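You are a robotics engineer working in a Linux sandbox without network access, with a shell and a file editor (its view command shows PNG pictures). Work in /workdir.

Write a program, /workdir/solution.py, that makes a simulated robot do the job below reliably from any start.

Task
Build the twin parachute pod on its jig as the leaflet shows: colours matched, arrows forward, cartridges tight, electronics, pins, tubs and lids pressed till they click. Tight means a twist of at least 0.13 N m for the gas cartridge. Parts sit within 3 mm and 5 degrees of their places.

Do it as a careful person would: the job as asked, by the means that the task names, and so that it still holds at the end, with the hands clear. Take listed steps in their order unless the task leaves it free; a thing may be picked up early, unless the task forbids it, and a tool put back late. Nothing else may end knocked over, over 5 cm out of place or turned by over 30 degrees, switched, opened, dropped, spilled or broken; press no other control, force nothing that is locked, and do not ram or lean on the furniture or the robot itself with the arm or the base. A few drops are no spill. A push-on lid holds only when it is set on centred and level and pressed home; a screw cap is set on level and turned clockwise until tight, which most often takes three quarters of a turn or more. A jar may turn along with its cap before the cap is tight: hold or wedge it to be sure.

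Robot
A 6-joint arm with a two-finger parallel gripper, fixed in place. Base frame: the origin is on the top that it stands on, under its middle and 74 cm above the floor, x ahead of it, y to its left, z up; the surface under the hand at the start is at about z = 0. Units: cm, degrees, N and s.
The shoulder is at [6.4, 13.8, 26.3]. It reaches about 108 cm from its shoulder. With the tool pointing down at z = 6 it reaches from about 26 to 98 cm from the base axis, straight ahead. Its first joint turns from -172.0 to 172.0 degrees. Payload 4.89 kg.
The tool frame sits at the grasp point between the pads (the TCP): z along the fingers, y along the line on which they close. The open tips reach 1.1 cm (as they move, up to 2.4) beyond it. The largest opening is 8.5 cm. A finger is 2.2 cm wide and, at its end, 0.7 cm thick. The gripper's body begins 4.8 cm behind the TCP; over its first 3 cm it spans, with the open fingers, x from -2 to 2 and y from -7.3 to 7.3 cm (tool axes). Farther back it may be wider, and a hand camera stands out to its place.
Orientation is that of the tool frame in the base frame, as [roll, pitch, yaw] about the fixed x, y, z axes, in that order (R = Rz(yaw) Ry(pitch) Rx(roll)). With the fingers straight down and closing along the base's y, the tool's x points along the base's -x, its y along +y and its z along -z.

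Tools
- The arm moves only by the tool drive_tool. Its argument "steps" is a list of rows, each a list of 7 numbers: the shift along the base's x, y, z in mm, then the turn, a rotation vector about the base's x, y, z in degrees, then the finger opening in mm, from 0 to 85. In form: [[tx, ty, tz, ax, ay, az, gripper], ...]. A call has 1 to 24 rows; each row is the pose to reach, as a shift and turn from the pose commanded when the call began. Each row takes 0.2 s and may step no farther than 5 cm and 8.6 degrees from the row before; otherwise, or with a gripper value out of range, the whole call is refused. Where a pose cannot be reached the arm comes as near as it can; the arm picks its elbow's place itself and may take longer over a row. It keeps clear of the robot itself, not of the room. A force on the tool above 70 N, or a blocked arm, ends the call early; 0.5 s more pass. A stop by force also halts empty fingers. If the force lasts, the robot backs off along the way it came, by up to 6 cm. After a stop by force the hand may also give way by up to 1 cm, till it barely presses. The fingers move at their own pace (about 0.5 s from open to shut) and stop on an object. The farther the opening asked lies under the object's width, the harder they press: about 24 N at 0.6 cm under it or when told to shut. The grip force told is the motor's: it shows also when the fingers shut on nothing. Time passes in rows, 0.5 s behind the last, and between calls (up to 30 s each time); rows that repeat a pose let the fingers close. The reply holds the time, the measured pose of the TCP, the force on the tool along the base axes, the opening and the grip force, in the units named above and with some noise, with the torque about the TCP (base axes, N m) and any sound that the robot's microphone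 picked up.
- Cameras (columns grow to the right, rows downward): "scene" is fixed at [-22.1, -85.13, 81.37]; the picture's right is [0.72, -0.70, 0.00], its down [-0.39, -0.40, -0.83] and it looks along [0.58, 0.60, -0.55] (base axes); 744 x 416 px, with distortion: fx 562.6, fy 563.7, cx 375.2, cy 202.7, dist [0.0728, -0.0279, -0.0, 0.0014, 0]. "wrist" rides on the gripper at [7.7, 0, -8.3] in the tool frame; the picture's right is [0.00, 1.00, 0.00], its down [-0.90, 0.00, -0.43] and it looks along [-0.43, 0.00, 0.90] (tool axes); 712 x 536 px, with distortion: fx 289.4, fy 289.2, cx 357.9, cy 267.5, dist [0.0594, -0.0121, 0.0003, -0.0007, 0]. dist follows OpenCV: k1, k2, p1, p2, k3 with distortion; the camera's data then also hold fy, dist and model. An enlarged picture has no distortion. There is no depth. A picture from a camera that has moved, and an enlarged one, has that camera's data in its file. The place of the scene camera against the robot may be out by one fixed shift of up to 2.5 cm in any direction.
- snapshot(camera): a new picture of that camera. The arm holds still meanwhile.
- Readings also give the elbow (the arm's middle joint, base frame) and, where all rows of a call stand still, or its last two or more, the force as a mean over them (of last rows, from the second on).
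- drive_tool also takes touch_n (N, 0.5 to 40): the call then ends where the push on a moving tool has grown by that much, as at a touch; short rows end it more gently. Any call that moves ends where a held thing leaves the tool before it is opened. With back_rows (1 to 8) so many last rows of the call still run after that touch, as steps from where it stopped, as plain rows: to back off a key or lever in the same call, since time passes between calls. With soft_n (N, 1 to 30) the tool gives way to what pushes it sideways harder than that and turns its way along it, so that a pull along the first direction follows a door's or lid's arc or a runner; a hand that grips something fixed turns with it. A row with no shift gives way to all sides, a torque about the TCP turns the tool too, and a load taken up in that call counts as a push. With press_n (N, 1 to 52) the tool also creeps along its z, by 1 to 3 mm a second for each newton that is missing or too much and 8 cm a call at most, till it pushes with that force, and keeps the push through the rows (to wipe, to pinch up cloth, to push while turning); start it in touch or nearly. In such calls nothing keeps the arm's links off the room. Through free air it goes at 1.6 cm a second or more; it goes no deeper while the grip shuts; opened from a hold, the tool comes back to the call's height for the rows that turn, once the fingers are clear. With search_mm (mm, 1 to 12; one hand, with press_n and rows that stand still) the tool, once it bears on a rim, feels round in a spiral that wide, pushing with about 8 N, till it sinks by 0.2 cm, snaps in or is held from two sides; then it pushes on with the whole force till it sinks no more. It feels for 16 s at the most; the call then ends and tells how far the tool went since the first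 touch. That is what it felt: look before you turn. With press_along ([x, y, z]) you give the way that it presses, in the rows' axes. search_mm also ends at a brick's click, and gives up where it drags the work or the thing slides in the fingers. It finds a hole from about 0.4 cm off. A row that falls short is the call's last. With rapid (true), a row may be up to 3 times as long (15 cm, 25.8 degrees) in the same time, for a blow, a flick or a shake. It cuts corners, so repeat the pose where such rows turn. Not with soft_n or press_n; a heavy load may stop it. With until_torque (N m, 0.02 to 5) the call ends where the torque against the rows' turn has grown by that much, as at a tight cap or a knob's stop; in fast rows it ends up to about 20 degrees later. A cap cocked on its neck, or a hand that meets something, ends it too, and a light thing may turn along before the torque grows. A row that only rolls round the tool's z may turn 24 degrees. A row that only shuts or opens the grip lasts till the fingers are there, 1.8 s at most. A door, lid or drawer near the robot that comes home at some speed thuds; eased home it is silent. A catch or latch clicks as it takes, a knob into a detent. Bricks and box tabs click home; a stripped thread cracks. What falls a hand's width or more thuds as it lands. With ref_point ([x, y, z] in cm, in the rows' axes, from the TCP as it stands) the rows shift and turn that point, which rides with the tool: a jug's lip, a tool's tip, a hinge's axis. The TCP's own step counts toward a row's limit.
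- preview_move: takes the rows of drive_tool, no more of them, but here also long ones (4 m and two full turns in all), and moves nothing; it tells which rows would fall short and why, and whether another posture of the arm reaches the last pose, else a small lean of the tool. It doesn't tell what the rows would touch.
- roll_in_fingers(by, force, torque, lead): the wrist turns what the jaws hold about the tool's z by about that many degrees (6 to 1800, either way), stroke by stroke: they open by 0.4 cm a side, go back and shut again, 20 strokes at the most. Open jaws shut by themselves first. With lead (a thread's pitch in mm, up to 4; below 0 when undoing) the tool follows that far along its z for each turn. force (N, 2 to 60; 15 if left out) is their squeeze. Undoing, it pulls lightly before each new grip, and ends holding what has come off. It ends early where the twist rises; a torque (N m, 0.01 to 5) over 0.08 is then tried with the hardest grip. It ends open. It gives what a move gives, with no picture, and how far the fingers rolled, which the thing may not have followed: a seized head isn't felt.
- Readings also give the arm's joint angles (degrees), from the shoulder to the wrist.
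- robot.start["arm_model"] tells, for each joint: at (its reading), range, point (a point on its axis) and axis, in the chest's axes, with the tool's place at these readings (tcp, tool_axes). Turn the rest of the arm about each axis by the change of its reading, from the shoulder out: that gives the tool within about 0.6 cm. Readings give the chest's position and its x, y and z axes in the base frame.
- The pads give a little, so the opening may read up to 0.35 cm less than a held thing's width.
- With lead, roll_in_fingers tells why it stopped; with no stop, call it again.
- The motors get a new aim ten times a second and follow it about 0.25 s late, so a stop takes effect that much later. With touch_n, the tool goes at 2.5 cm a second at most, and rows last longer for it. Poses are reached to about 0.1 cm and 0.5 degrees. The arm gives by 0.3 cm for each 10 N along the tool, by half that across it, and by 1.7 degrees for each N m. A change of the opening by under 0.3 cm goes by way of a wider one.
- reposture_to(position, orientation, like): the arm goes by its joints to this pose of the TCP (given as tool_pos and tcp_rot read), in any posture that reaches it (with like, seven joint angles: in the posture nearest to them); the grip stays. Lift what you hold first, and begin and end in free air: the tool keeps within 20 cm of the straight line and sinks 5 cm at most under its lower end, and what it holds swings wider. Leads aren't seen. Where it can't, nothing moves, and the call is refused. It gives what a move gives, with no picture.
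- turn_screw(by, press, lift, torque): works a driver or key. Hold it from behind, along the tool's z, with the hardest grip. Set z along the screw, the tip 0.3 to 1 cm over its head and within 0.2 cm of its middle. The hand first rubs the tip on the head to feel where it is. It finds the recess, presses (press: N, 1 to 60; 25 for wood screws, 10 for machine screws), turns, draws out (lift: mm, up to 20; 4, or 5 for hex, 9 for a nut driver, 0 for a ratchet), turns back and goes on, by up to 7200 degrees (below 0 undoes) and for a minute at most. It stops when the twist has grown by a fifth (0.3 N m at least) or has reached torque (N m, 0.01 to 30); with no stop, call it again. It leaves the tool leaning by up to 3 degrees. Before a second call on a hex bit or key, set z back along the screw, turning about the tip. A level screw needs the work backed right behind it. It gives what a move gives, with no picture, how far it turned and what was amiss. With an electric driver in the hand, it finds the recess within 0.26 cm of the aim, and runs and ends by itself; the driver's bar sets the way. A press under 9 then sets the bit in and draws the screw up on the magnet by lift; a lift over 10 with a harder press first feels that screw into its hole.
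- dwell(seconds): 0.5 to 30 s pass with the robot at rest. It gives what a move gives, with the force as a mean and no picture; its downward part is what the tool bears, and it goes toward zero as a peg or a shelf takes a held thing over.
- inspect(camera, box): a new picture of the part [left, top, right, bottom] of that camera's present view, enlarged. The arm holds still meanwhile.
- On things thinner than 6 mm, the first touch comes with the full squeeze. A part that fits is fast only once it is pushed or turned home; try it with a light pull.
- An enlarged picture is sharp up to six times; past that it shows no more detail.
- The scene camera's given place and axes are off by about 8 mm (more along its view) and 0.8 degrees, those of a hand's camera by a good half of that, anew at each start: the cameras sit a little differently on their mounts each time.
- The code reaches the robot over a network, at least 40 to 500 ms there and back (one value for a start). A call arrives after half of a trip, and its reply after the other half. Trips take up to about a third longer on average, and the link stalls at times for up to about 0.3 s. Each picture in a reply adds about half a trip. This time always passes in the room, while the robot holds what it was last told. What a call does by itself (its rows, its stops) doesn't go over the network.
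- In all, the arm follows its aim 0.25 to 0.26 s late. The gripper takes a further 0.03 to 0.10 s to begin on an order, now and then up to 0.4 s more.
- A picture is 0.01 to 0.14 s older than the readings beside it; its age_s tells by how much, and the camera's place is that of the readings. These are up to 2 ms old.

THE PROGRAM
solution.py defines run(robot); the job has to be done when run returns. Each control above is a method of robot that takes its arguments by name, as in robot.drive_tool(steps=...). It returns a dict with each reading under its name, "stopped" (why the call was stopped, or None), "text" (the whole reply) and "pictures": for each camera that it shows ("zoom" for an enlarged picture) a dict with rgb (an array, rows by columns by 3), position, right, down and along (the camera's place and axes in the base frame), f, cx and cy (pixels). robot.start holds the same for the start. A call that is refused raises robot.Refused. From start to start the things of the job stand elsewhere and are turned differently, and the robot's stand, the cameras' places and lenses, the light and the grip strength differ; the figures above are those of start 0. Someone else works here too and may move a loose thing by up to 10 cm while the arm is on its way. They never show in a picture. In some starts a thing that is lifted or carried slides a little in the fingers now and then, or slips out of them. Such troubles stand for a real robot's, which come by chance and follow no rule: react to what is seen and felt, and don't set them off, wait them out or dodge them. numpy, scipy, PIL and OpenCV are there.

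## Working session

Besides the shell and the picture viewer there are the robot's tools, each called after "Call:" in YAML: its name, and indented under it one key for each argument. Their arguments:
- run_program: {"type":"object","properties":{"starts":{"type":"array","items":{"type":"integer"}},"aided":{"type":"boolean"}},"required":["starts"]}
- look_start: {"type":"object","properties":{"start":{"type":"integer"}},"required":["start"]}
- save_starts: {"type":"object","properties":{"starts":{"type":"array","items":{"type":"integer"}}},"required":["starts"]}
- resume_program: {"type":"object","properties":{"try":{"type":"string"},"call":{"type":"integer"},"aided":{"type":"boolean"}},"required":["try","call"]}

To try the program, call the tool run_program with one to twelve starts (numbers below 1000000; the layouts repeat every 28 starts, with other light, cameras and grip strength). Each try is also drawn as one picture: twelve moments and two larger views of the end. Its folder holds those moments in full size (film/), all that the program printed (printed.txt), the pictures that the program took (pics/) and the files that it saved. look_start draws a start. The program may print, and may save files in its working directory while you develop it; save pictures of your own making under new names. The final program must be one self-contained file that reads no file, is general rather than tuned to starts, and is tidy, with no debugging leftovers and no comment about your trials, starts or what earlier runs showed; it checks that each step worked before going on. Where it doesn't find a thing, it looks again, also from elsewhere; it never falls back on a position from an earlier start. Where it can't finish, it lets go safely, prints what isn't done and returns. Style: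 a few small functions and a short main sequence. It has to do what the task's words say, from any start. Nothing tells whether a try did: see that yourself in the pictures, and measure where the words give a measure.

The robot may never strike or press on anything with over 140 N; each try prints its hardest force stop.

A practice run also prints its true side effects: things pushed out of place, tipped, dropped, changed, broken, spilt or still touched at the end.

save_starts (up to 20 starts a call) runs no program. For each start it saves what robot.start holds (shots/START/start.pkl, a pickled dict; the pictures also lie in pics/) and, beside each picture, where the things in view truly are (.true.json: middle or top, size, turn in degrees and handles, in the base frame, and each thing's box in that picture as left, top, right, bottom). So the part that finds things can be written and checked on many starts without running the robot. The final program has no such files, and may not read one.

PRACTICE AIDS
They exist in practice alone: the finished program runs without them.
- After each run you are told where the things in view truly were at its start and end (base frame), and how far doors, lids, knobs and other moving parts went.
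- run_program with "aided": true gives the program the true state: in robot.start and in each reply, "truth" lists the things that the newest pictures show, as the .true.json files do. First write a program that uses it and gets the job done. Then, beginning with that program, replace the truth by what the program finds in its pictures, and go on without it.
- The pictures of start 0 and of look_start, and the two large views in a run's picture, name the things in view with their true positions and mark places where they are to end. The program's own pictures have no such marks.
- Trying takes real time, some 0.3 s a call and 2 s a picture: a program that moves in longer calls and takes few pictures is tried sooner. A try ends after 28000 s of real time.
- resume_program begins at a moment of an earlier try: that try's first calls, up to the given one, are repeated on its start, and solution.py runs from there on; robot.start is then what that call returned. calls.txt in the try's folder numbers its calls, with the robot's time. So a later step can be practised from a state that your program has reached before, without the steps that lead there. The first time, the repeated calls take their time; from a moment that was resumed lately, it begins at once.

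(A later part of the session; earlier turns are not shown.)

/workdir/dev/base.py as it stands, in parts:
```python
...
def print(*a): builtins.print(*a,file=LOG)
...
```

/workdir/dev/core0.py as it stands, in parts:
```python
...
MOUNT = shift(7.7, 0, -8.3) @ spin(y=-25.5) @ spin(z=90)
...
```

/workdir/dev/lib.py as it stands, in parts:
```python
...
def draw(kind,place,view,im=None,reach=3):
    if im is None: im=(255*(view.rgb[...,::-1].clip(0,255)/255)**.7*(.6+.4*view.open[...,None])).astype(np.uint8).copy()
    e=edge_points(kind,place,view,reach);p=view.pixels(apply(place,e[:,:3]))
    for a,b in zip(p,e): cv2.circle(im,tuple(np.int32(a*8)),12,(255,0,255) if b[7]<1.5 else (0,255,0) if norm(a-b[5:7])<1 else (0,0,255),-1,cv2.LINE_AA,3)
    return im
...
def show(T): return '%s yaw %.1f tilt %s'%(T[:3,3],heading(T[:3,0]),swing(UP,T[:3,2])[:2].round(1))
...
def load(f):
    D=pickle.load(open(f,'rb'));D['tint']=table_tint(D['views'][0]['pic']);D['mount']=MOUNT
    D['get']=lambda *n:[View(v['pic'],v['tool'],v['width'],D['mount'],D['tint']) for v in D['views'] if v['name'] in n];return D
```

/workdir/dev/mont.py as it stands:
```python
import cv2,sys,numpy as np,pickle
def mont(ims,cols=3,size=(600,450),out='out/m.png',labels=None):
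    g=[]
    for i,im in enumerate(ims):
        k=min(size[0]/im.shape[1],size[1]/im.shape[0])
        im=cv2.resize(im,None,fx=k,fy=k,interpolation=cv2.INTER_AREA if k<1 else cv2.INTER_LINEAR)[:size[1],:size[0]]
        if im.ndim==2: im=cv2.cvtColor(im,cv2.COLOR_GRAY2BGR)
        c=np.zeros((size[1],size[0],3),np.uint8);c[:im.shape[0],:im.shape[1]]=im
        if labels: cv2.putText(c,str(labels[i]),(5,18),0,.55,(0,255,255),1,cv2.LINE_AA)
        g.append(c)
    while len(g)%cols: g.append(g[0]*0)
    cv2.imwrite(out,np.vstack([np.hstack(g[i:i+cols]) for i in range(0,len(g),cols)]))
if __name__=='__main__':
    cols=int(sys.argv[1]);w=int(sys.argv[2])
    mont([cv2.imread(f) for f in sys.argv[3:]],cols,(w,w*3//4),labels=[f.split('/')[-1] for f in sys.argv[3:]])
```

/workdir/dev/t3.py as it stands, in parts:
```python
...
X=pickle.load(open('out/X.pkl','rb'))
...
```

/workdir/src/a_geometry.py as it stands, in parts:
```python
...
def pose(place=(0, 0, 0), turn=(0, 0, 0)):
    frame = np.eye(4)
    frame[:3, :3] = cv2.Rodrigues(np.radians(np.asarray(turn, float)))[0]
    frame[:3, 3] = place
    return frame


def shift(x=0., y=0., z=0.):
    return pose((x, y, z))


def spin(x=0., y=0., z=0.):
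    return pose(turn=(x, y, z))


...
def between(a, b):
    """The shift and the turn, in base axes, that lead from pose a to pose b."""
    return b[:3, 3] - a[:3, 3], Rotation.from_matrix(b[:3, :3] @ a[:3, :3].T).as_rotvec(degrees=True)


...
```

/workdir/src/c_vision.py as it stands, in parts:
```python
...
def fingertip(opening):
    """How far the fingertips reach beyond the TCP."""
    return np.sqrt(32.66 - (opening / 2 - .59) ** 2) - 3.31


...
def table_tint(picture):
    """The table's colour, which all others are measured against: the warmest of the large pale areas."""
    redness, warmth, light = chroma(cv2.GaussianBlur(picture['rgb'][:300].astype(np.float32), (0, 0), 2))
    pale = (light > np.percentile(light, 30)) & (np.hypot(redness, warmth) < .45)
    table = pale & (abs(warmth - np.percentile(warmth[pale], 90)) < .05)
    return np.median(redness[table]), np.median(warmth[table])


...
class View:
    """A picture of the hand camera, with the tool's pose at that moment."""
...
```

View /workdir/start0/pics/000_scene.png

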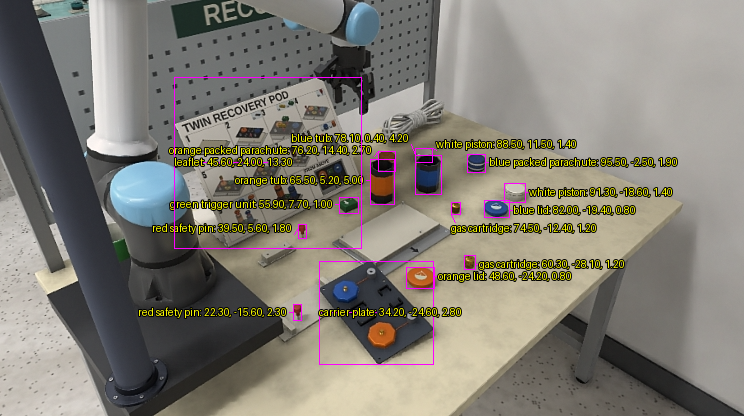

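```bash
cd /workdir && head -c 5000 out/survey.txt; cat dev/survey.py; ls runs/014_start56 runs/014_start56/film runs/012_start10; cat dev/t7.py; cat dev/exp2.py dev/base.py
```

```text
== 0 [61.01, 11.75, 26.02] [-180.0, 0.0, 180.0] cam [-22.1  -85.13  81.37] (416, 744, 3) 563 wrist (536, 712, 3) 289.4 [-7.75 -0.04  8.29] [ 0.4317 -0.0013 -0.902 ] [-0.01, 0.02, 26.29] radial radial
    blue lid [82.0, -19.4, 0.8] [6.0, 6.0, 1.6] 127.0 0 [0.0, 1.7] 
    blue packed parachute [95.5, -2.5, 1.9] [4.8, 4.8, 3.8] -146.0 0 [0.0, 3.8] 
    blue tub [78.1, 0.4, 4.2] [5.8, 5.8, 8.4] 109.0 0 [0.0, 8.4] 
    carrier plate [34.2, -24.6, 2.8] [22.0, 13.0, 2.1] 81.0 9 [0.0, 5.6] 
    gas cartridge [60.3, -28.1, 1.2] [2.2, 2.2, 2.4] -142.0 0 [0.0, 2.4] 
    gas cartridge [74.5, -12.4, 1.2] [2.2, 2.2, 2.4] -110.0 0 [0.0, 2.4] 
    green trigger unit [55.9, 7.7, 1.0] [4.0, 3.0, 1.9] -8.0 0 [0.0, 1.9] 
    leaflet [45.6, 24.0, 13.3] [42.0, 19.3, 26.5] 1.0 0 [0.0, 26.5] 
    orange lid [48.6, -24.2, 0.8] [6.0, 6.0, 1.6] 127.0 0 [0.0, 1.7] 
    orange packed parachute [76.2, 14.4, 2.7] [4.8, 4.8, 5.4] -109.0 0 [0.0, 5.4] 
    orange tub [65.5, 5.2, 5.0] [5.8, 5.8, 10.0] 39.0 0 [0.0, 10.0] 
    red safety pin [22.3, -15.6, 2.3] [1.6, 1.6, 3.6] -5.0 0 [0.5, 4.1] 
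    red safety pin [39.5, 5.6, 1.8] [1.6, 1.6, 3.6] 74.0 0 [0.0, 3.6] 
    white piston [91.3, -18.6, 1.4] [5.0, 5.0, 2.8] -86.0 0 [0.0, 2.8] 
    white piston [88.5, 11.5, 1.4] [5.0, 5.0, 2.8] -59.0 0 [0.0, 2.8] 
== 1 [39.26, 18.44, 27.65] [-180.0, 0.0, 180.0] cam [ 40.42 -47.68  53.63] (416, 744, 3) 255 wrist (536, 712, 3) 289.4 [-7.71  0.07  8.27] [ 4.311e-01  2.000e-04 -9.022e-01] [-0.02, -0.01, 26.31] radial radial
    blue lid [95.2, -23.0, 0.8] [6.0, 6.0, 1.6] -18.0 0 [0.0, 1.7] 
    blue tub [78.0, -37.2, 4.2] [5.8, 5.8, 8.4] 55.0 0 [0.0, 8.4] 
    carrier plate [44.0, -18.7, 2.2] [22.0, 13.0, 2.1] -30.0 7 [0.0, 4.3] 
    gas cartridge [86.2, -31.0, 1.2] [2.2, 2.2, 2.4] -130.0 0 [0.0, 2.4] 
    gas cartridge [74.9, -7.9, 1.2] [2.2, 2.2, 2.4] -86.0 0 [0.0, 2.4] 
    green trigger unit [58.2, 8.4, 1.0] [4.0, 3.0, 1.9] -74.0 0 [0.0, 1.9] 
    leaflet [76.9, 12.0, 13.3] [42.0, 19.3, 26.5] -46.0 0 [0.0, 26.5] 
    mug [47.4, 43.1, 4.8] [11.6, 7.8, 9.5] 155.0 0 [0.0, 9.5] {'handles': [[42.5, 45.4, 5.6]]}
    orange lid [74.5, -50.3, 0.8] [6.0, 6.0, 1.6] 22.0 0 [0.0, 1.7] 
    orange packed parachute [67.0, -39.2, 2.7] [4.8, 4.8, 5.4] -150.0 0 [0.0, 5.4] 
    orange tub [91.1, -11.9, 5.0] [5.8, 5.8, 10.0] 53.0 0 [0.0, 10.0] 
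    red safety pin [45.9, 18.0, 1.8] [1.6, 1.6, 3.6] 98.0 0 [0.0, 3.6] 
    red safety pin [73.0, -18.0, 2.4] [1.6, 1.6, 3.6] -71.0 0 [0.6, 4.2] 
    white piston [87.0, -49.2, 1.4] [5.0, 5.0, 2.8] 166.0 0 [0.0, 2.8] 
    white piston [76.2, -27.7, 1.4] [5.0, 5.0, 2.8] 153.0 0 [0.0, 2.8] 
    yellow backup battery [62.3, 2.8, 0.9] [5.0, 1.8, 1.7] -178.0 0 [0.0, 1.7] 
== 2 [39.15, -30.11, 26.61] [-180.0, 0.0, 180.0] cam [ 56.45 -65.4  104.44] (416, 744, 3) 373 wrist (536, 712, 3) 289.4 [-7.61 -0.09  8.27] [ 4.310e-01 -6.000e-04 -9.024e-01] [0.0, 0.01, 26.3] radial radial
    blue lid [75.3, -37.5, 0.8] [6.0, 6.0, 1.6] 157.0 0 [0.0, 1.7] 
    blue packed parachute [93.3, -42.7, 1.9] [4.8, 4.8, 3.8] -15.0 0 [0.0, 3.8] 
    blue tub [88.3, -19.5, 4.2] [5.8, 5.8, 8.4] -40.0 0 [0.0, 8.4] 
    carrier plate [36.8, 0.0, 2.9] [22.0, 13.0, 2.1] -45.0 0 [1.8, 3.9] 
    gas cartridge [72.0, -8.5, 1.2] [2.2, 2.2, 2.4] -5.0 0 [0.0, 2.4] 
    gas cartridge [67.0, -45.8, 1.2] [2.2, 2.2, 2.4] -104.0 0 [0.0, 2.4] 
    green trigger unit [38.2, 17.3, 1.0] [4.0, 3.0, 1.9] 158.0 0 [0.0, 1.9] 
    orange lid [80.4, -24.0, 0.8] [6.0, 6.0, 1.6] -60.0 0 [0.0, 1.7] 
    orange packed parachute [90.0, -28.4, 2.7] [4.8, 4.8, 5.4] 34.0 0 [0.0, 5.4] 
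    orange tub [92.1, -12.2, 5.0] [5.8, 5.8, 10.0] 139.0 0 [0.0, 10.0] 
    red safety pin [50.3, -11.5, 2.4] [1.6, 1.6, 3.6] 32.0 0 [0.6, 4.2] 
    red safety pin [69.0, -4.7, 1.8] [1.6, 1.6, 3.6] 163.0 0 [0.0, 3.6] 
    white piston [77.1, -49.1, 1.4] [5.0, 5.0, 2.8] -162.0 0 [0.0, 2.8] 
    white piston [91.5, -53.2, 1.4] [5.0, 5.0, 2.8] 63.0 0 [0.0, 2.8] 
    yellow backup battery [36.4, -29.1, 0.9] [5.0, 1.8, 1.7] -180.0 0 [0.0, 1.7] 
== 3 [-5.18, -56.56, 30.57] [-180.0, 0.0, -180.0] cam [   4.41 -113.89   77.31] (416, 744, 3) 420 wrist (536, 712, 3) 289.4 [-7.75  0.01  8.31] [ 4.299e-01  5.000e-04 -9.028e-01] [0.01, 0.02, 26.29] radial radial
    blue lid [25.9, -76.8, 0.8] [6.0, 6.0, 1.6] 114.0 0 [0.0, 1.7] 
    blue packed parachute [10.6, -68.4, 1.9] [4.8, 4.8, 3.8] -161.0 0 [0.0, 3.8] 
    blue tub [45.6, -83.9, 4.2] [5.8, 5.8, 8.4] 85.0 0 [0.0, 8.4] 
    carrier plate [21.0, -26.0, 2.9] [22.0, 13.0, 2.1] -90.0 0 [1.8, 3.9] 
    gas cartridge [17.7, -41.8, 1.2] [2.2, 2.2, 2.4] -49.0 0 [0.0, 2.4] 
    gas cartridge [3.7, -78.7, 1.2] [2.2, 2.2, 2.4] -131.0 0 [0.0, 2.4] 
    green trigger unit [9.7, -41.1, 1.0] [4.0, 3.0, 1.9] -98.0 0 [0.0, 1.9] 
    orange lid [20.5, -90.8, 0.8] [6.0, 6.0, 1.6] 32.0 0 [0.0, 1.7] 
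    orange packed parachute [13.3, -50.4, 2.7] [4.8, 4.8, 5.4] -172.0 0 [0.0, 5.4] 
    orange tub [42.6, -69.1, 5.0] [5.8, 5.8, 10.0] -137.0 0 [0.0, 10.0] 
    red safety pin [30.4, -18.3, 1.8] [import json,pickle,numpy as np,cv2
for s in range(28):
    t=json.load(open(f'shots/{s}/pics/000_scene.true.json'))['things']
    d=pickle.load(open(f'shots/{s}/start.pkl','rb'))
    p=d['pictures']['scene'];w=d['pictures']['wrist']
    print('==',s,d['tool_pos'],d['tcp_rot'],'cam',p['position'],p['rgb'].shape,round(p['f']),'wrist',w['rgb'].shape,w['f'],np.round(w['position']-d['tool_pos'],2),w['along'],d['chest position'],p['model'],w['model'])
    for o in sorted(t,key=lambda o:o['name']):
        print('   ',o['name'],o.get('centre'),o['size'],o['yaw'],o['tilt'],o['foot_top_z'],{k:v for k,v in o.items() if k not in('name','centre','size','yaw','tilt','foot_top_z','box')} or '')
ims=[]
for s in range(28):
    d=pickle.load(open(f'shots/{s}/start.pkl','rb'))
    im=cv2.resize(d['pictures']['scene']['rgb'][...,::-1],(744,440)).copy()
    cv2.putText(im,str(s),(10,30),0,1,(0,0,255),2);ims.append(im)
for k in range(5):
    g=ims[k*6:k*6+6]
    while len(g)<6:g.append(g[0]*0)
    cv2.imwrite(f'out/scenes{k}.png',np.vstack([np.hstack(g[i:i+2]) for i in (0,2,4)]))
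runs/012_start10:
calls.txt
film
film.png
log.txt
pics
printed.txt
solution.py
views.pkl

runs/014_start56:
calls.txt
film
film.png
log.txt
pics
printed.txt
solution.py
views.pkl

runs/014_start56/film:
00_0s.png
01_14s.png
02_27s.png
03_47s.png
04_59s.png
05_76s.png
06_90s.png
07_104s.png
08_118s.png
09_141s.png
10_158s.png
11_167s.png
exec(open('dev/lib.py').read())
def best_views(views,kind,at,n=2):
    P=kind.points[::7]*1.2+[*at[:2],0]
    return sorted(views,key=lambda v:norm(v.camera[:3,3]-P.mean(0))/v.focal[0]**.5*(2-sample(v.open,v.pixels(P)[None]).mean())**4)[:n]
def upright(kind,at,step=15): return [pose([*at,0],UP*y) for y in np.arange(0,kind.repeat or 1,step)]
ims=[];out={}
for f in FILES:
    D=load(f);t=time.time();V=D['get']('first');c=V[0].camera[:3,3]*[1,1,0]
    r=match(JIG,V,[pose(c,UP*y) for y in range(0,360,5)],40)
    s,J,_=fit(JIG,r[0][1],V,[1,1,.3,.1,.1,5],1.2)
    print(f[-12:-10],round(r[0][0],2),[round(x[0],2) for x in r if norm(between(x[1],J)[1])>20][0],round(s,2),show(J),round(time.time()-t,1))
    V=D['get']('wide','survey');out[f]=dict(jig=J)
    for name,k in KIND.items():
        if k in(JIG,LEAFLET): continue
        T=[o for o in D['truth'] if o['name']==name]
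        res=sorted([match(k,best_views(V,k,s),upright(k,s),k.radius*.7+1)[0] for s in spots(k,V,J[:3,3],60,8)],key=lambda e:-e[0])
        d=[min([norm(P[:2,3]-o['centre'][:2]) for o in T]+[99]) for _,P in res]
        print('   %-24s'%name,len(T),'true',' '.join('%.2f(%.1f)'%(s,x) for (s,_),x in zip(res,d) if x<2.5),'  false',' '.join(['%.2f'%s for (s,_),x in zip(res,d) if x>=2.5][:3]),file=open('out/t7.txt','a'))
        if k is PLATE: P=res[0][1]
    W=D['get']('carrier plate');P=fit(PLATE,shift(z=1.5)@P,W,[1,1,2,8,8,8],1.5)[1]
    W+=[v for v in D['get']('survey') if sample(v.open,v.pixels(apply(P,PLATE.points))[None]).mean()>.5]
    s,P,e=fit(PLATE,P,W,[1,1,1,3,3,3],1,True);s,P,e2=fit(PLATE,P,W,[1,1,1,3,3,3],.2,True);e=e@e2
    o=[o for o in D['truth'] if o['name']=='carrier plate'][0]
    print('     ',len(W),round(s,2),show(P@shift(z=.75)),o['centre'],o['yaw'],o['tilt'],*between(np.eye(4),e),round(time.time()-t,1));out[f].update(plate=P,mount=MOUNT@e)
    ims.append(draw(PLATE,P,W[1]))
pickle.dump(out,open('out/cal.pkl','wb'))
mont(ims[:6],3,(660,500),'out/a.png')
J=np.array([55,31.5,2.3])
def fine(a,p,R,tol=.05):
    for i in range(3):
        a.go(p+np.array([0,0,.15*(i%2)]),R,hold=1,touch_n=6)
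        if np.linalg.norm((a.p-p)[:2])<tol: break
    print('  fine',i+1,a.p-p,Rot.from_matrix(a.R @ R.T).as_rotvec(degrees=True))
def pick(a,name,xy,yaw,w,tipz,op=None,tilt=0,z0=0):
    print('=====',name)
    R=down(yaw,tilt);p=np.array([*xy,z0+tipz])-R[:,2]*tip(w)+(R[:,2]*.8*(tilt!=0))
    a.go([*p[:2],18],R,g=op or w*10+14)
    fine(a,p+[0,0,4],R);a.go(p,R,touch_n=5,hold=1);fine(a,p,R)
    a.go(g=0,hold=2,show='grip')
    off=a.R.T@(np.array([*xy,z0])-a.p)
    if name!='plate': off[1]=0
    a.dz(3,v=1);a.go([*a.p[:2]*(.97 if tilt else 1),z0*0+p[2]+15],hold=2);a.zoom(150,(358,330),name)
    return off
def over(a,off,at,yaw,h,tilt=0):
    R=down(yaw,tilt);p=J+at-R@off
    a.go([*p[:2],max(a.p[2],p[2]+h+1)],R);a.go(p+[0,0,h+1],R,hold=1);fine(a,p+[0,0,h],R);print('  goal',p)
    return p
def leave(a,name,w):
    a.go(g=min(85,w*10+8),hold=2,show='open');a.dz(3,v=1);a.dz(8,hold=1);a.zoom(150,(358,280),name);a.go([*a.p[:2],20])
def run(robot):
    a=Arm(robot);a.g=33
    a.take(robot.roll_in_fingers(by=720,torque=.2,lead=1.25),'roll')
    a.take(robot.roll_in_fingers(by=60,torque=.2,lead=1.25),'roll')
    a.go(g=0,hold=2,show='grip')
    a.go(R=Rot.from_euler('z',-12,degrees=True).as_matrix()@a.R,w=.6,until_torque=.18,show='twist')
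    leave(a,'cartridge',2.2)
    off=pick(a,'piston',[86.61,15.86],0,5,1.0)
    p=over(a,off,[-6.5,2.5,1],0,2.8)
    a.dz(-3.3,v=.3,touch_n=4,show='touch')
    leave(a,'piston',5)
    off=pick(a,'orange tub',[94.16,36.405],7,5.8,6.5,tilt=-20)
    p=over(a,off,[-6.5,2.5,0],45,4.2,tilt=-20)
    a.dz(-4.7,v=.3,touch_n=4,show='touch')
    a.go(hold=3,press_n=20,search_mm=3,press_along=[0,0,-1],show='search')
    a.go(hold=10,press_n=30,press_along=[0,0,-1],show='press')
    leave(a,'orange tub',5.8)
    off=pick(a,'orange packed',[55.5,47],90,4.8,4.2)
    p=over(a,off,[-6.5,2.5,3.8],90,6.6)
    a.dz(-4.4,v=.3,touch_n=4,show='touch')
    leave(a,'orange packed',4.8)
    off=pick(a,'orange lid',[73.9,13.33],-50.7+90,6,.7)
    p=over(a,off,[-6.5,2.5,9.4],90,1.0)
    a.dz(-1.5,v=.3,touch_n=4,show='touch')
    for F in (10,20,30): a.go(hold=5,press_n=F,show='press')
    leave(a,'orange lid',6)
import numpy as np, cv2, pickle
from scipy.spatial.transform import Rotation as Rot
np.set_printoptions(precision=2,suppress=True,linewidth=200)
def down(yaw, tilt=0.0):
    return (Rot.from_euler('z', yaw, degrees=True) * Rot.from_euler('y', tilt, degrees=True)).as_matrix() @ np.diag([-1., 1, -1])
def tip(w): return 2.4+np.sqrt(32.66-(w/2-.59)**2)-5.71
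def brief(r):
    return ' ; '.join(l for l in r['text'].split('\n') if not l.startswith(('chest','elbow','joint'))).replace('wrist_force','F').replace('gripper_width','w').replace('grasp_force','gf').replace('tool_pos','p').replace('tcp_rot','r')
LOG=open('log.txt','w',buffering=1)
import builtins
def print(*a): builtins.print(*a,file=LOG)
class Arm:
    def __init__(s, robot):
        s.r = robot; s.take(robot.start); s.g=85.; s.out=[]
    def take(s,r,show=None):
        s.last=r
        s.p = np.array(r['tool_pos'], float)
        s.R = Rot.from_euler('xyz', r['tcp_rot'], degrees=True).as_matrix()
        if show or r['stopped'] or 'short' in r['text'] or 'sound' in r['text']: print('>',show,'|',brief(r).replace("the force on the tool changed by as much as was asked; the commanded pose now lies on the row's line, as far along as the tool got",'touch'))
        return r
    def go(s, p=None, R=None, g=None, v=4.5, w=8., hold=0, show=None, **kw):
        p = s.p if p is None else np.array(p, float); R = s.R if R is None else R; s.g = s.g if g is None else g
        d = p - s.p
        rv = Rot.from_matrix(R @ s.R.T).as_rotvec(degrees=True)
        if np.linalg.norm(rv)<.5: rv=rv*0
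        n = int(min(24-hold,max(1, np.ceil(np.linalg.norm(d) / v), np.ceil(np.linalg.norm(rv) / w))))
        rows=[[*map(float, d * 10 * k / n), *map(float, rv * k / n), float(s.g)] for k in range(1, n + 1)]
        rows += [rows[-1]] * hold
        return s.take(s.r.drive_tool(steps=rows, **kw),show)
    def fine(s,p,R,n=2,show=False,**kw):
        for i in range(n):
            s.go(p,R,hold=2,**kw)
            if show: print('  err',s.p-p,Rot.from_matrix(s.R @ R.T).as_rotvec(degrees=True))
    def dz(s,d,**kw): return s.go(s.p+[0,0,d],**kw)
    def look_at(s, target, dist, yaw, tilt=0.):
        R = down(yaw, tilt)
        cam = np.array(target, float) - R @ np.array([-0.4305, 0, 0.9026]) * dist
        return s.go(cam - R @ np.array([7.7, 0, -8.3]), R,hold=3)
    def zoom(s, half=100, c=(358, 267),name=''):
        r=s.r.inspect(camera='wrist', box=[int(c[0] - half), int(c[1] - half * .75), int(c[0] + half), int(c[1] + half * .75)])
        s.out.append((name,r['pictures']['zoom'],s.last['tool_pos'],s.last['tcp_rot'],s.last['gripper_width']))
        for o in r.get('truth',[]):
            if name and name in o['name'] and 'box' in o: print('   truth',o['name'],o['centre'],o['yaw'],o['tilt'],o['foot_top_z'])
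        pickle.dump(s.out,open('views.pkl','wb'))
        return r
```

```bash
cd /workdir && cat > dev/t11.py <<'E'
exec(open('dev/lib.py').read())
ims=[];L=[]
for r in ('007','008','011','012'):
    f=f'runs/{r}_start10/views.pkl'
    if not os.path.exists(f): continue
    for v in pickle.load(open(f,'rb')):
        ims.append(v[1]['rgb'][...,::-1]);L.append(r+' '+v[0]+' %s'%(v[1]['rgb'].shape,));print(r,v[0],v[2:],v[1]['f'])
mont(ims[-24:],5,(400,300),'out/a.png',L[-24:])
E
python3 dev/t11.py; cat runs/012_start10/log.txt | cut -c1-330 | head -70
```

```text
007 plate ([25.82, 28.22, 4.33], [-179.9, -0.2, -90.0], 4.66) 424.6
007 plate ([25.86, 28.19, 9.34], [-179.9, -0.1, -90.0], 4.66) 356.6
007 plate ([55.02, 33.7, 5.72], [-179.9, 0.1, -90.0], 4.66) 316.7
007 plate ([55.15, 33.85, 5.28], [-179.9, 0.0, -90.0], 4.66) 316.7
007 plate ([55.19, 33.85, 15.36], [-179.9, 0.1, -90.0], 5.41) 424.6
011 battery ([49.23, 9.33, 18.14], [-179.9, 0.0, -124.2], 1.81) 697.8
011 battery ([55.08, 27.38, 16.84], [179.9, 0.0, -180.0], 2.61) 696.9
011 trigger ([50.05, 18.83, 18.18], [179.9, -0.1, -105.8], 3.01) 697.8
011 trigger ([55.05, 34.28, 16.65], [-179.8, 0.0, -179.9], 3.79) 696.9
011 pin ([40.27, 42.05, 19.53], [179.6, 0.0, -90.1], 1.6) 697.8
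011 pin ([47.95, 27.47, 17.68], [179.7, 0.0, -90.1], 2.45) 696.9
011 pin ([49.33, 46.67, 19.65], [179.7, 0.0, -90.1], 1.6) 697.8
011 pin ([62.04, 27.14, 17.55], [179.8, 0.0, -90.1], 2.35) 696.9
011 cartridge ([59.55, 13.99, 18.23], [-179.9, 0.0, -179.8], 2.18) 697.8
011 cartridge ([48.53, 34.06, 6.86], [-179.9, -0.1, -150.1], 3.27) 697.8
011 cartridge ([48.47, 33.98, 6.77], [-179.7, 0.3, 150.3], 3.27) 697.8
011 cartridge ([48.49, 33.91, 6.66], [-179.8, 0.5, 89.9], 3.25) 697.8
011 cartridge ([48.6, 33.9, 17.68], [-179.9, 0.5, 89.9], 2.99) 696.9
012 cartridge ([48.53, 33.92, 16.96], [179.9, -0.7, 135.4], 3.01) 696.9
012 piston ([86.66, 15.73, 18.05], [-179.9, 0.0, 180.0], 4.91) 697.8
012 piston ([48.37, 34.18, 19.65], [-179.9, 0.0, -180.0], 5.76) 696.9
012 orange tub ([90.87, 35.45, 22.41], [179.8, 20.0, -173.3], 5.84) 697.8
012 orange tub ([48.07, 33.49, 19.88], [-179.8, 20.3, -134.9], 6.63) 696.9
012 orange packed ([55.66, 47.05, 21.21], [179.9, -0.1, -90.0], 4.75) 697.8
012 orange packed ([48.52, 33.91, 25.83], [179.9, -0.1, -90.0], 5.64) 696.9
012 orange lid ([73.63, 13.28, 17.57], [180.0, 0.2, -140.8], 5.91) 697.8
012 orange lid ([48.46, 33.9, 24.12], [-179.9, -0.1, -90.1], 6.8) 696.9
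> roll | t: 332.9 ; p: [48.5, 34.03, 6.02] ; r: [-179.9, -0.8, 141.1] ; F: [0.1, 0.7, -0.5] ; mean force: [-0.03, -0.06, -0.1] ; torque: [-0.03, -0.02, -0.01] ; w: 3.25 ; gf: 0.1 ; fingers rolled: 351.0 ; strokes: 4 ; stopped: the twist at the wrist rose to the torque asked for
> roll | t: 343.9 ; p: [48.49, 34.02, 6.02] ; r: [-180.0, -0.7, 136.2] ; F: [0.5, 0.8, 0.7] ; mean force: [-0.09, -0.2, 0.11] ; torque: [-0.01, 0.01, -0.01] ; w: 3.25 ; gf: 0.0 ; fingers rolled: 2.0 ; strokes: 2 ; stopped: the twist at the wrist rose to the torque asked for
> grip | t: 345.6 ; p: [48.49, 34.01, 6.03] ; r: [180.0, -0.7, 136.1] ; F: [-0.8, -0.8, 1.0] ; mean force: [-0.37, -0.48, 0.27] ; torque: [-0.01, -0.06, -0.06] ; w: 2.16 ; gf: 33.0
> twist | t: 347.3 ; p: [48.49, 34.04, 6.03] ; r: [179.9, -0.7, 135.4] ; F: [0.0, 0.4, -0.1] ; torque: [-0.01, 0.02, -0.02] ; w: 2.16 ; gf: 32.6 ; stopped in row 4: the torque grew by the amount asked; the commanded pose is now the measured one
> open | t: 349.0 ; p: [48.49, 34.04, 6.03] ; r: [179.9, -0.7, 135.4] ; F: [1.0, 0.4, 0.1] ; mean force: [-0.12, -0.03, -0.13] ; torque: [-0.01, 0.0, 0.01] ; w: 3.01 ; gf: 0.1
===== piston
  fine 1 [-0.03 -0.01  0.2 ] [-0.1  0.1  0. ]
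  fine 3 [-0.08 -0.02 -0.02] [-0.1  0.1  0. ]
> grip | t: 370.8 ; p: [86.54, 15.84, 3.1] ; r: [-179.9, 0.0, 180.0] ; F: [0.7, 0.5, -0.5] ; mean force: [-0.02, 0.19, 0.33] ; torque: [0.0, 0.01, 0.04] ; w: 4.91 ; gf: 32.6
  fine 3 [0.08 0.03 0.01] [-0.1 -0.   0. ]
  goal [48.43 34.    6.4 ]
> touch | t: 385.4 ; p: [48.48, 34.05, 8.54] ; r: [-179.9, 0.0, -180.0] ; F: [0.0, -0.8, -1.1] ; torque: [0.0, 0.01, -0.03] ; w: 4.91 ; gf: 32.6 ; stopped in row 4: touch
> open | t: 387.1 ; p: [48.48, 34.05, 8.53] ; r: [-179.9, 0.0, -180.0] ; F: [0.2, 0.5, 0.0] ; mean force: [-0.08, -0.06, 0.04] ; torque: [-0.03, 0.0, 0.0] ; w: 5.76 ; gf: 0.0
===== orange tub
  fine 3 [ 0.03 -0.03  0.05] [ 0.19  0.02 -0.23]
  fine 3 [-0.09  0.07 -0.03] [ 0.19  0.02 -0.23]
> grip | t: 409.8 ; p: [93.69, 36.44, 7.56] ; r: [179.8, 20.0, -173.3] ; F: [0.5, -0.1, 0.2] ; mean force: [-0.35, -0.2, 0.33] ; torque: [-0.01, -0.04, 0.04] ; w: 5.84 ; gf: 33.2
  fine 1 [-0.01 -0.02  0.  ] [0.13 0.13 0.27]
  goal [48.17 33.67  9.86]
> touch | t: 424.4 ; p: [48.21, 33.65, 9.88] ; r: [179.9, 20.1, -134.8] ; F: [-0.6, -1.5, -0.7] ; torque: [0.14, 0.11, 0.0] ; w: 5.84 ; gf: 33.1 ; heard: snap ; stopped in row 16: touch
> search | t: 430.7 ; p: [48.18, 33.68, 9.88] ; r: [179.9, 20.2, -135.0] ; F: [0.0, -0.8, 1.1] ; mean force: [-1.12, 0.82, 7.3] ; torque: [0.02, 0.11, 0.0] ; w: 5.84 ; gf: 32.1 ; the tool went since the first touch: [-0.03, 0.03, -0.01] ; stopped in row 4: it sank and bears again, or is held from two sides; the commanded pose is
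> press | t: 433.8 ; p: [48.18, 33.68, 9.85] ; r: [180.0, 20.8, -135.0] ; F: [-5.8, -2.6, 29.3] ; mean force: [-5.2, -2.09, 27.02] ; torque: [0.04, 0.03, -0.02] ; w: 5.84 ; gf: 33.2
> open | t: 436.4 ; p: [48.16, 33.68, 9.85] ; r: [179.9, 20.8, -134.9] ; F: [-0.2, 0.7, -0.4] ; mean force: [-0.13, -0.04, 0.02] ; torque: [-0.01, -0.01, -0.01] ; w: 6.63 ; gf: 0.0
===== orange packed
  fine 3 [-0.03 -0.02  0.02] [-0.1  0.1 -0. ]
  fine 1 [ 0.02 -0.01  0.04] [-0.1  0.1 -0. ]
> grip | t: 456.3 ; p: [55.53, 47.0, 6.37] ; r: [179.9, -0.1, -90.0] ; F: [0.8, 0.4, 2.7] ; mean force: [-0.35, -0.23, 2.03] ; torque: [0.0, -0.02, 0.05] ; w: 4.75 ; gf: 32.4
  fine 1 [0.04 0.02 0.02] [-0.1  0.1 -0. ]
  goal [48.5  33.99 12.47]
> touch | t: 469.2 ; p: [48.51, 33.98, 14.72] ; r: [179.9, -0.1, -90.0] ; F: [-0.4, -0.7, -0.7] ; torque: [-0.01, 0.02, -0.03] ; w: 4.75 ; gf: 32.5
> open | t: 470.9 ; p: [48.51, 33.97, 14.73] ; r: [179.9, -0.1, -90.0] ; F: [-0.8, -0.8, 0.6] ; mean force: [-0.23, 0.09, -0.09] ; torque: [-0.04, 0.02, 0.01] ; w: 5.64 ; gf: 0.0
===== orange lid
  fine 3 [ 0.05  0.05 -0.01] [ 0.06 -0.08 -0.1 ]
  fine 1 [ 0.01 -0.03 -0.02] [ 0.13 -0.15 -0.1 ]
> grip | t: 492.7 ; p: [73.92, 13.29, 2.56] ; r: [180.0, 0.2, -140.8] ; F: [-0.1, 0.0, 0.5] ; mean force: [-0.16, 0.13, 0.18] ; torque: [-0.01, -0.01, -0.03] ; w: 5.91 ; gf: 32.3
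  fine 1 [-0.01  0.02  0.04] [-0.4 -0.1 -0.1]
  goal [48.5  34.   14.26]
> touch | t: 504.4 ; p: [48.53, 33.9, 14.37] ; r: [-179.9, -0.3, -90.1] ; F: [0.1, 0.8, 1.0] ; torque: [0.06, -0.02, 0.0] ; w: 5.91 ; gf: 33.0 ; stopped in row 5: touch
> press | t: 506.6 ; p: [48.49, 33.96, 14.24] ; r: [-179.9, -0.1, -90.1] ; F: [-3.2, 2.9, 10.5] ; mean force: [-2.64, 2.61, 9.04] ; torque: [0.04, 0.12, 0.02] ; w: 5.91 ; gf: 32.9 ; heard: snap
> press | t: 508.8 ; p: [48.5, 33.96, 14.23] ; r: [-179.9, -0.1, -90.1] ; F: [-6.5, 2.5, 20.0] ; mean force: [-6.21, 1.87, 19.16] ; torque: [0.03, 0.14, 0.0] ; w: 5.91 ; gf: 32.4
> press | t: 510.9 ; p: [48.5, 33.96, 14.23] ; r: [-179.9, -0.1, -90.1] ; F: [-8.7, 0.0, 30.4] ; mean force: [-8.85, 0.39, 29.1] ; torque: [-0.03, 0.24, -0.02] ; w: 5.91 ; gf: 32.8
> open | t: 513.0 ; p: [48.48, 33.96, 14.23] ; r: [-180.0, -0.1, -90.1] ; F: [-0.5, 0.0, -0.8] ; mean force: [-0.09, 0.2, 0.27] ; torque: [-0.02, 0.01, 0.02] ; w: 6.8 ; gf: 0.1
```

View /workdir/out/a.png

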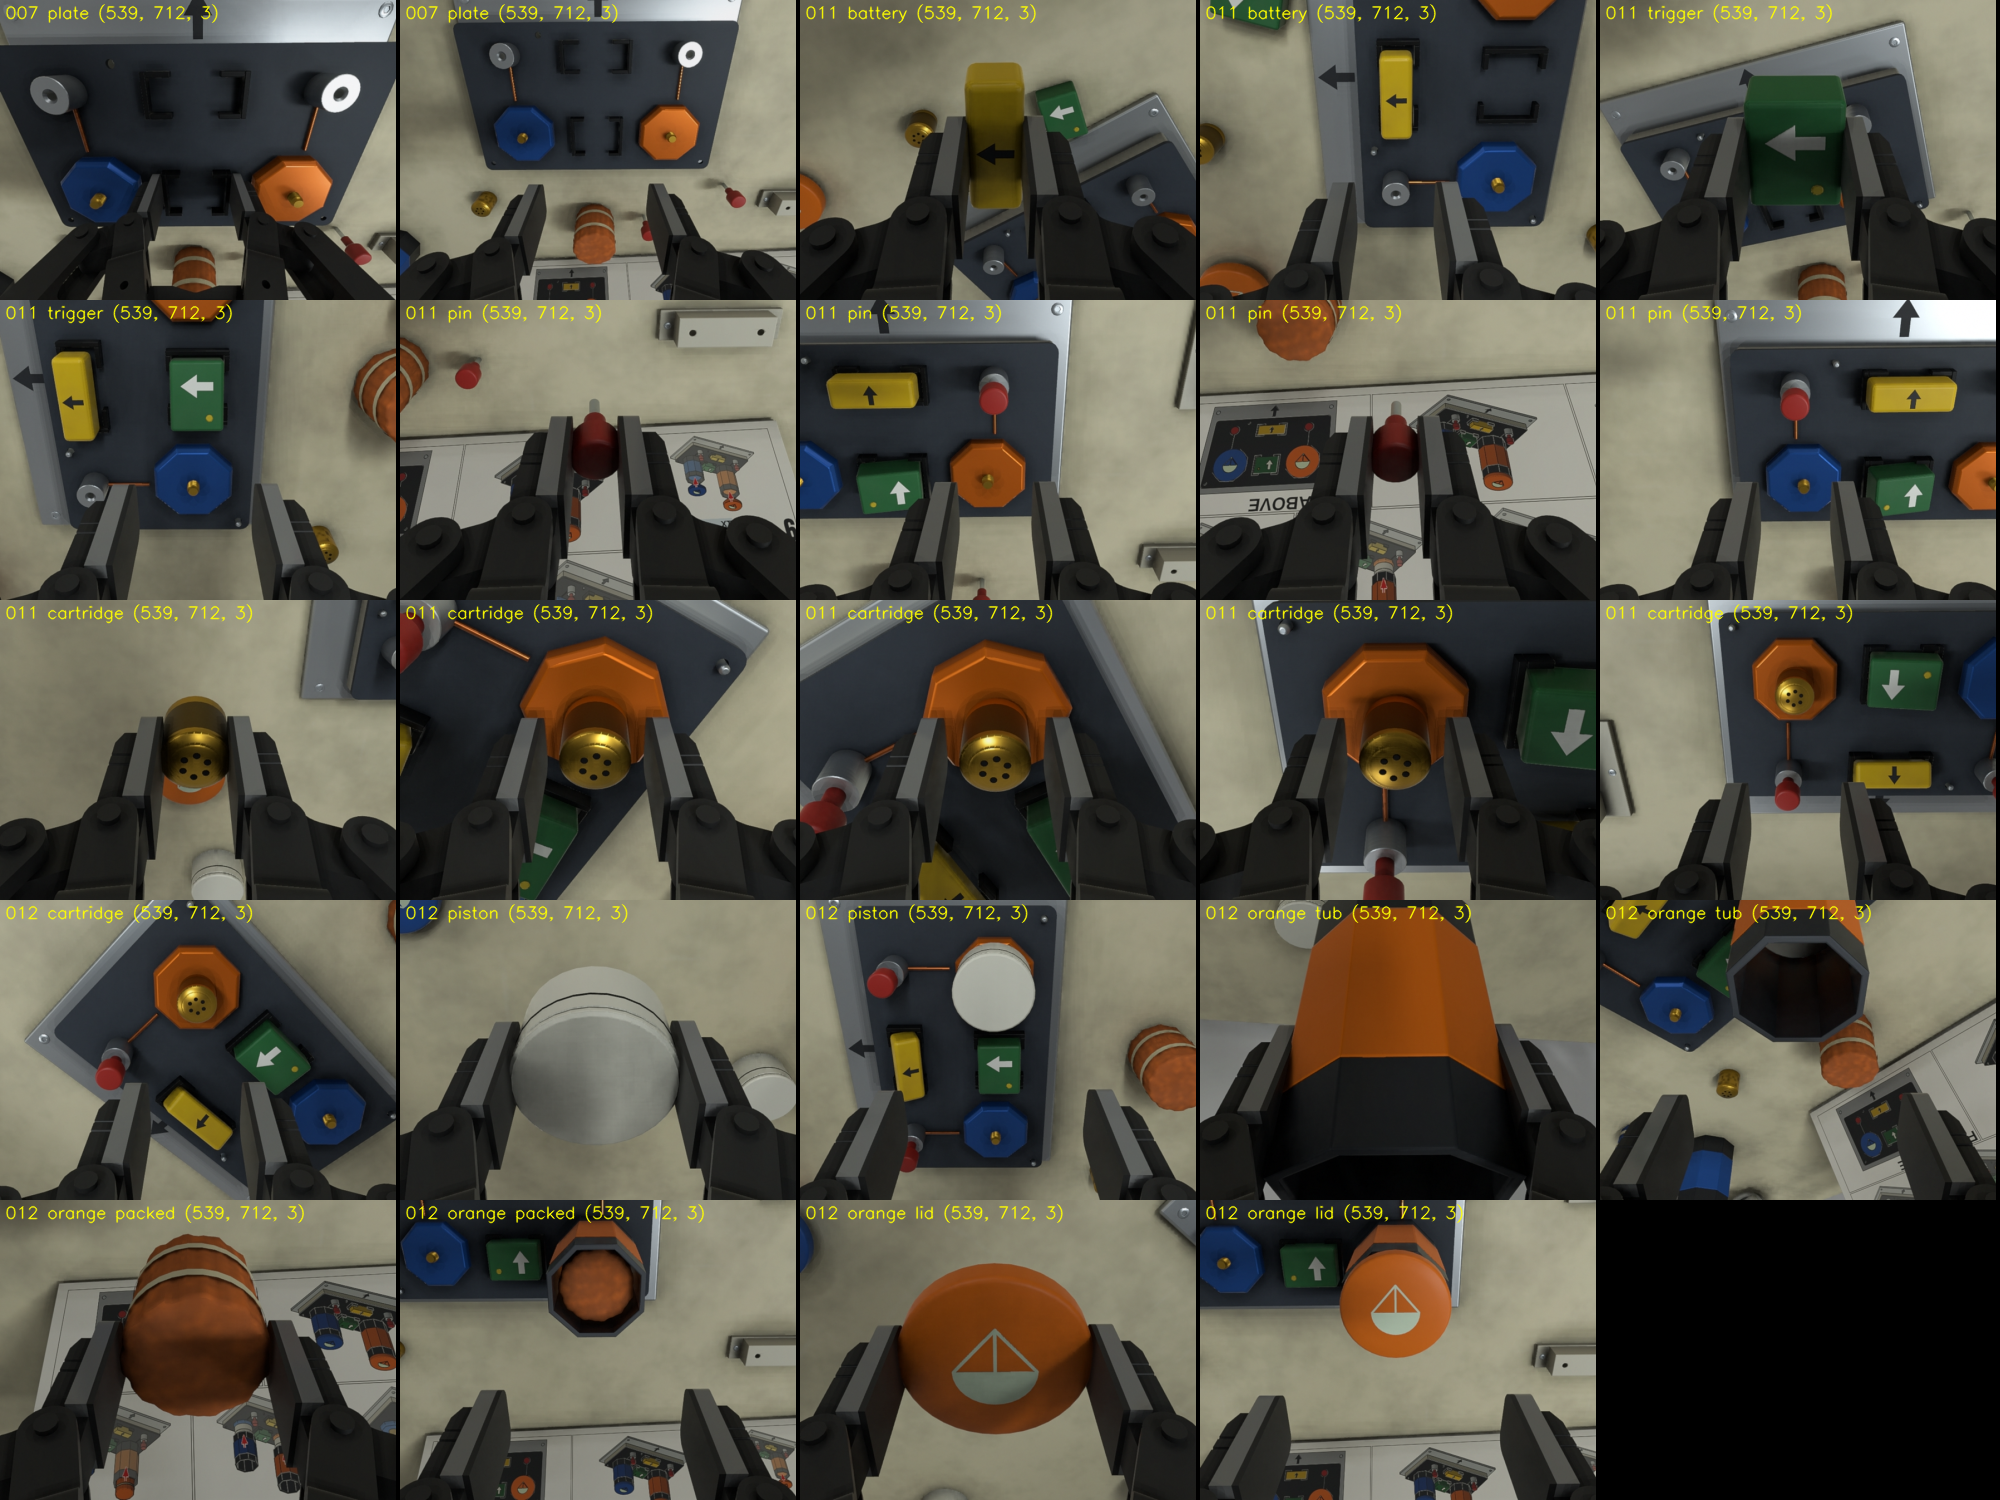

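```bash
cd /workdir && grep '^==' out/survey.txt | sed 's/.*\] \[\([-0-9., ]*\)\] radial.*/\1/' | tr '\n' ';'; echo; head -c 700 runs/014_start57/calls.txt; echo; ls runs/014_start57/pics | head -4; cat runs/014_start57/pics/$(ls runs/014_start57/pics | grep json | sed -n 4p) | head -c 900; echo; python3 -c "
import pickle
print(pickle.load(open('out/X.pkl','rb')));print(pickle.load(open('out/jigs.pkl','rb')))"; tail -12 dev/t3.py
```

```text
-0.01, 0.02, 26.29;-0.02, -0.01, 26.31;0.0, 0.01, 26.3;0.01, 0.02, 26.29;0.01, 0.01, 26.31;-0.0, -0.01, 26.31;-0.0, 0.0, 26.29;0.0, 0.01, 26.31;0.01, -0.01, 26.3;0.01, -0.02, 26.31;-0.01, -0.02, 26.3;-0.01, -0.0, 26.3;-0.0, 0.0, 26.32;-0.0, -0.0, 26.29;0.01, -0.02, 26.3;0.01, -0.0, 26.3;-0.0, 0.01, 26.3;-0.0, 0.01, 26.3;-0.01, -0.01, 26.31;-0.01, -0.0, 26.29;0.01, -0.01, 26.3;0.01, 0.01, 26.3;-0.02, 0.01, 26.31;-0.01, 0.03, 26.3;-0.01, -0.01, 26.3;-0.01, 0.0, 26.31;-0.02, -0.0, 26.29;0.01, -0.01, 26.3;
1 1.6 s drive_tool
2 6.0 s drive_tool
3 6.5 s snapshot
4 9.5 s drive_tool
5 10.0 s inspect
6 10.7 s snapshot
7 14.2 s drive_tool
8 14.7 s inspect
9 15.4 s snapshot
10 18.8 s drive_tool
11 19.3 s inspect
12 20.0 s snapshot
13 23.0 s drive_tool
14 23.5 s inspect
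15 24.2 s snapshot
16 27.4 s drive_tool
17 27.9 s inspect
18 28.6 s snapshot
19 31.2 s drive_tool
20 31.6 s inspect
21 32.3 s snapshot
22 35.0 s drive_tool
23 38.2 s drive_tool
24 40.3 s drive_tool
25 40.9 s inspect
26 43.2 s drive_tool
27 45.8 s drive_tool
28 48.0 s drive_tool
29 48.5 s inspect
30 50.9 s drive_tool
31 53.3 s drive_tool
32 55.5 s drive_tool
33 55.9 s inspect
34 58.3 s drive_tool
35 60.7 s drive_tool
36 62.9 s drive_too
000_scene.json
000_scene.png
000_wrist.json
000_wrist.png
{"position": [45.6, -14.04, 54.11], "right": [0.3339, 0.9426, 0.0002], "down": [0.941, -0.3334, 0.0594], "along": [0.056, -0.0197, -0.9982], "f": 528.1, "cx": 355.3, "cy": 466.1, "age_s": 0.044}
{'pt': np.float64(0.04349122471576936), 'pc': np.float64(0.5737589043302616), 'hr': np.float64(0.23102087668580754), 'hx': np.float64(10.204446636960157), 'hy': np.float64(5.7023102928870495), 'hx2': np.float64(4.508043409807814), 'hy2': np.float64(-5.607630940043144), 'ox': np.float64(6.504819100181416), 'oy': np.float64(2.4994687921326286), 'oz': np.float64(0.9790718357507942), 'oc': 0.2, 'ur': np.float64(0.29803577040657314), 'uz': np.float64(1.8487901187954077), 'sr': np.float64(0.8876348512607397), 'sz': np.float64(1.638764576832735), 'sx': np.float64(7.002924245646555), 'sy': np.float64(-4.209473263687646), 'sh': np.float64(0.33751612969481903), 'bw': np.float64(23.796648889359272), 'bh': np.float64(16.771350992244), 'bz': 0.6, 'by': np.float64(-1.044644595170951), 'a0': np.float64(-6.354342226061881), 'a1': np.float64(-8.028557382547653), 'a2': np.float64(-9.17597946689415), 'aw': np.float64(0.30925890571193076), 'aW': np.float64(0.839805142963248), 'az': np.float64(0.576843093504702), 'jw': np.float64(21.56763370599062), 'jh': np.float64(12.590475653424221), 'jz': np.float64(1.886668839932141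), 'gr': np.float64(0.19142961472216533), 'gz': np.float64(2.7270966063736517), 'or': np.float64(2.5563566689089217), 'm0': np.float64(0.07623138538986832), 'm1': np.float64(-0.08617663946577633), 'm2': np.float64(0.04800404057418977), 'm3': np.float64(-0.37582839472323504), 'm4': np.float64(0.005932260579282462), 'm5': np.float64(0.3867521222654144), 'k0': 0, 'k1': 0, 'k2': 0, 'k3': 0, 'platex': np.float64(25.94499257995298), 'platey': np.float64(25.917703294451492), 'platez': np.float64(2.0124128532536973), 'platea': np.float64(-0.041505199053589584), 'plateb': np.float64(-0.00025124908074317185), 'platec': np.float64(-0.0021134237474780934), 'jigx': np.float64(54.95454897926929), 'jigy': np.float64(31.416695066451524), 'jigz': np.float64(-0.011229682793517177), 'jiga': np.float64(0.13632228576718222), 'jigb': np.float64(-0.057702908219827966), 'jigc': np.float64(0.011382205206866666)}
{0: (array([55.89      , -9.74157143]), 0), 1: (array([ 59.4870008 , -18.10461806]), -45), 2: (array([ 61.72543561, -15.94940501]), -45), 3: (array([ 26.26409477, -58.40136275]), -90), 4: (array([ 54.15627106, -25.90936264]), -45), 5: (array([ 31.70354823, -45.61428571]), -90), 6: (array([ 29.65041773, -54.9049134 ]), -90), 7: (array([ 30.01231522, -55.47309594]), -90), 8: (array([18.13475992, 62.45973904]), 45), 9: (array([ 33.194837  , -31.85407127]), -90), 10: (array([58.23698041, 27.58981844]), 0), 11: (array([ 19.48321604, -55.89109724]), -90), 12: (array([ 30.74741775, -57.33461615]), -90), 13: (array([ 61.99542477, -16.3784767 ]), -45), 14: (array([ 29.52154844, -54.94693618]), -90), 15: (array([ 44.21050165, -23.86529686]), -45), 16: (array([ 28.31694391, -56.65196908]), -90), 17: (array([ 61.99641783, -19.52985282]), -45), 18: (array([20.52501016, 12.39350686]), -90), 19: (array([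 31.45939793, -56.09811007]), -90), 20: (array([ 31.25468159, -45.69775979]), -45), 21: (array([ 45.28438971, -27.13950197]), -45), 22: (array([ 60.34958009, -18.05850983]), -45), 23: (array([ 31.44279718, -56.95177848]), -90), 24: (array([ 32.24672976, -54.76459934]), -90), 25: (array([ 62.99700381, -14.58633503]), -45), 26: (array([ 54.00082318, -17.18423634]), -45), 27: (array([ 30.75357861, -50.70165405]), -90)}
# clips
def clips(X):
    m=[]
    for c in 'tb':
      for s in(-1,1):
        x0,x1,y0,y1,x2,z,t=[X[c+k] for k in('x0','x1','y0','y1','x2','z','t')]
        m.append(block(x1-x0,y1-y0,[(0,X['pt']),(0,z)],.01,(s*(x0+x1)/2,(y0+y1)/2)))
        for y in(y0+t/2,y1-t/2): m.append(block(x1-x2,t,[(0,X['pt']),(0,z)],.01,(s*(x2+x1)/2,y)))
    return m
d=dict(tx0=2.05,tx1=2.35,ty0=1.05,ty1=4.75,tx2=1.1,tz=.7,tt=.3,bx0=2.55,bx1=2.85,by0=-5.25,by1=-2.75,bx2=1.35,bz=.7,bt=.3)
Y={**X,**d}
ims=solve([(v[1],'plate') for v in V if v[0] in('plate','pl')],{'plate':lambda X:clips(X)+plate(X)[:1]},Y,list(d),(5,4,3,2))[0]
```

```bash
cd /workdir && cat > dev/t11.py <<'E'
exec(open('dev/lib.py').read())
def tl(v): return pose(v[2],Rotation.from_euler('xyz',v[3],degrees=True).as_rotvec(degrees=True))
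d=pickle.load(open('shots/10/start.pkl','rb'));tint=table_tint(d['pictures']['wrist'])
A=[v for r in ('007','011','012') for v in pickle.load(open(f'runs/{r}_start10/views.pkl','rb'))]
# mount from seated plate views
M=MOUNT
for it in range(2):
    V=[View(A[i][1],tl(A[i]),A[i][4],M,tint) for i in (4,6,8,10,12,17)]
    s,P,e=fit(PLATE,pose((55,31.5,2.3)),V,[.3,.3,.1,.1,.1,1],.3,True);M=M@e;print(s,show(P),between(MOUNT,M))
ims=[];L=[]
for i,k in((0,PLATE),(2,PLATE),(5,BATTERY),(7,TRIGGER),(9,PIN),(11,PIN),(13,CARTRIDGE),(19,PISTON),(21,TUBS['orange']),(23,PARACHUTES['orange']),(25,LIDS['orange'])):
    v=A[i];W=View(v[1],np.eye(4),v[4],M,tint)
    best=None
    for yaw in (0,90,180,270):
        H=shift(z=fingertip(v[4])+k.tips)@spin(y=180)@spin(z=yaw)
        if i==21: H=shift(z=fingertip(v[4])-.8)@spin(y=200)@shift(z=-6.5)
        r=fit(k,H,[W],[.5,.05,.5,.5,8,1 if k.repeat==360 and i!=25 else 20],.5)
        if best is None or r[0]>best[0][0]: best=r,H
    (s,Q,_),H=best;print(k.name,round(s,2),*between(H,Q))
    ims.append(draw(k,Q,W,reach=6));L.append(k.name)
mont(ims,4,(500,380),'out/a.png',L)
E
python3 dev/t11.py
```

```text
0.5808219178082191 [55.   31.53  2.32] yaw 0.0 tilt [0.  0.1] (array([-0.01,  0.07,  0.05]), array([-0.2 , -0.32,  0.22]))
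0.5766927683095348 [55.   31.53  2.31] yaw 0.1 tilt [0.  0.1] (array([0.01, 0.06, 0.07]), array([-0.21, -0.37,  0.22]))
plate 0.17 [-0.02  0.01 -0.28] [ 0.23 -1.21  0.53]
plate 0.17 [ 0.25  0.01 -0.05] [-0.02 -0.3  -0.18]
battery 0.98 [-0.11 -0.02  0.23] [-0.04  0.14 -0.15]
trigger unit 0.97 [ 0.04 -0.01  0.05] [-0.06  1.28 -0.03]
safety pin 0.87 [-0.01 -0.05  0.16] [ 0.47 -1.67  7.06]
safety pin 0.77 [-0.05 -0.    0.08] [-0.21 -1.12 -4.36]
gas cartridge 0.95 [ 0.07 -0.01  0.15] [  0.05  -1.2  -23.23]
piston 0.99 [-0.07 -0.01 -0.07] [ 0.03 -0.86  0.35]
orange tub 0.99 [-0.11 -0.03  0.07] [ 0.11 -0.01 -0.04]
orange parachute 0.73 [-0.24 -0.02  0.35] [ 0.02 -3.81 -4.72]
orange lid 0.88 [ 0.15 -0.02 -0.16] [-0.01  2.25 -0.79]
```

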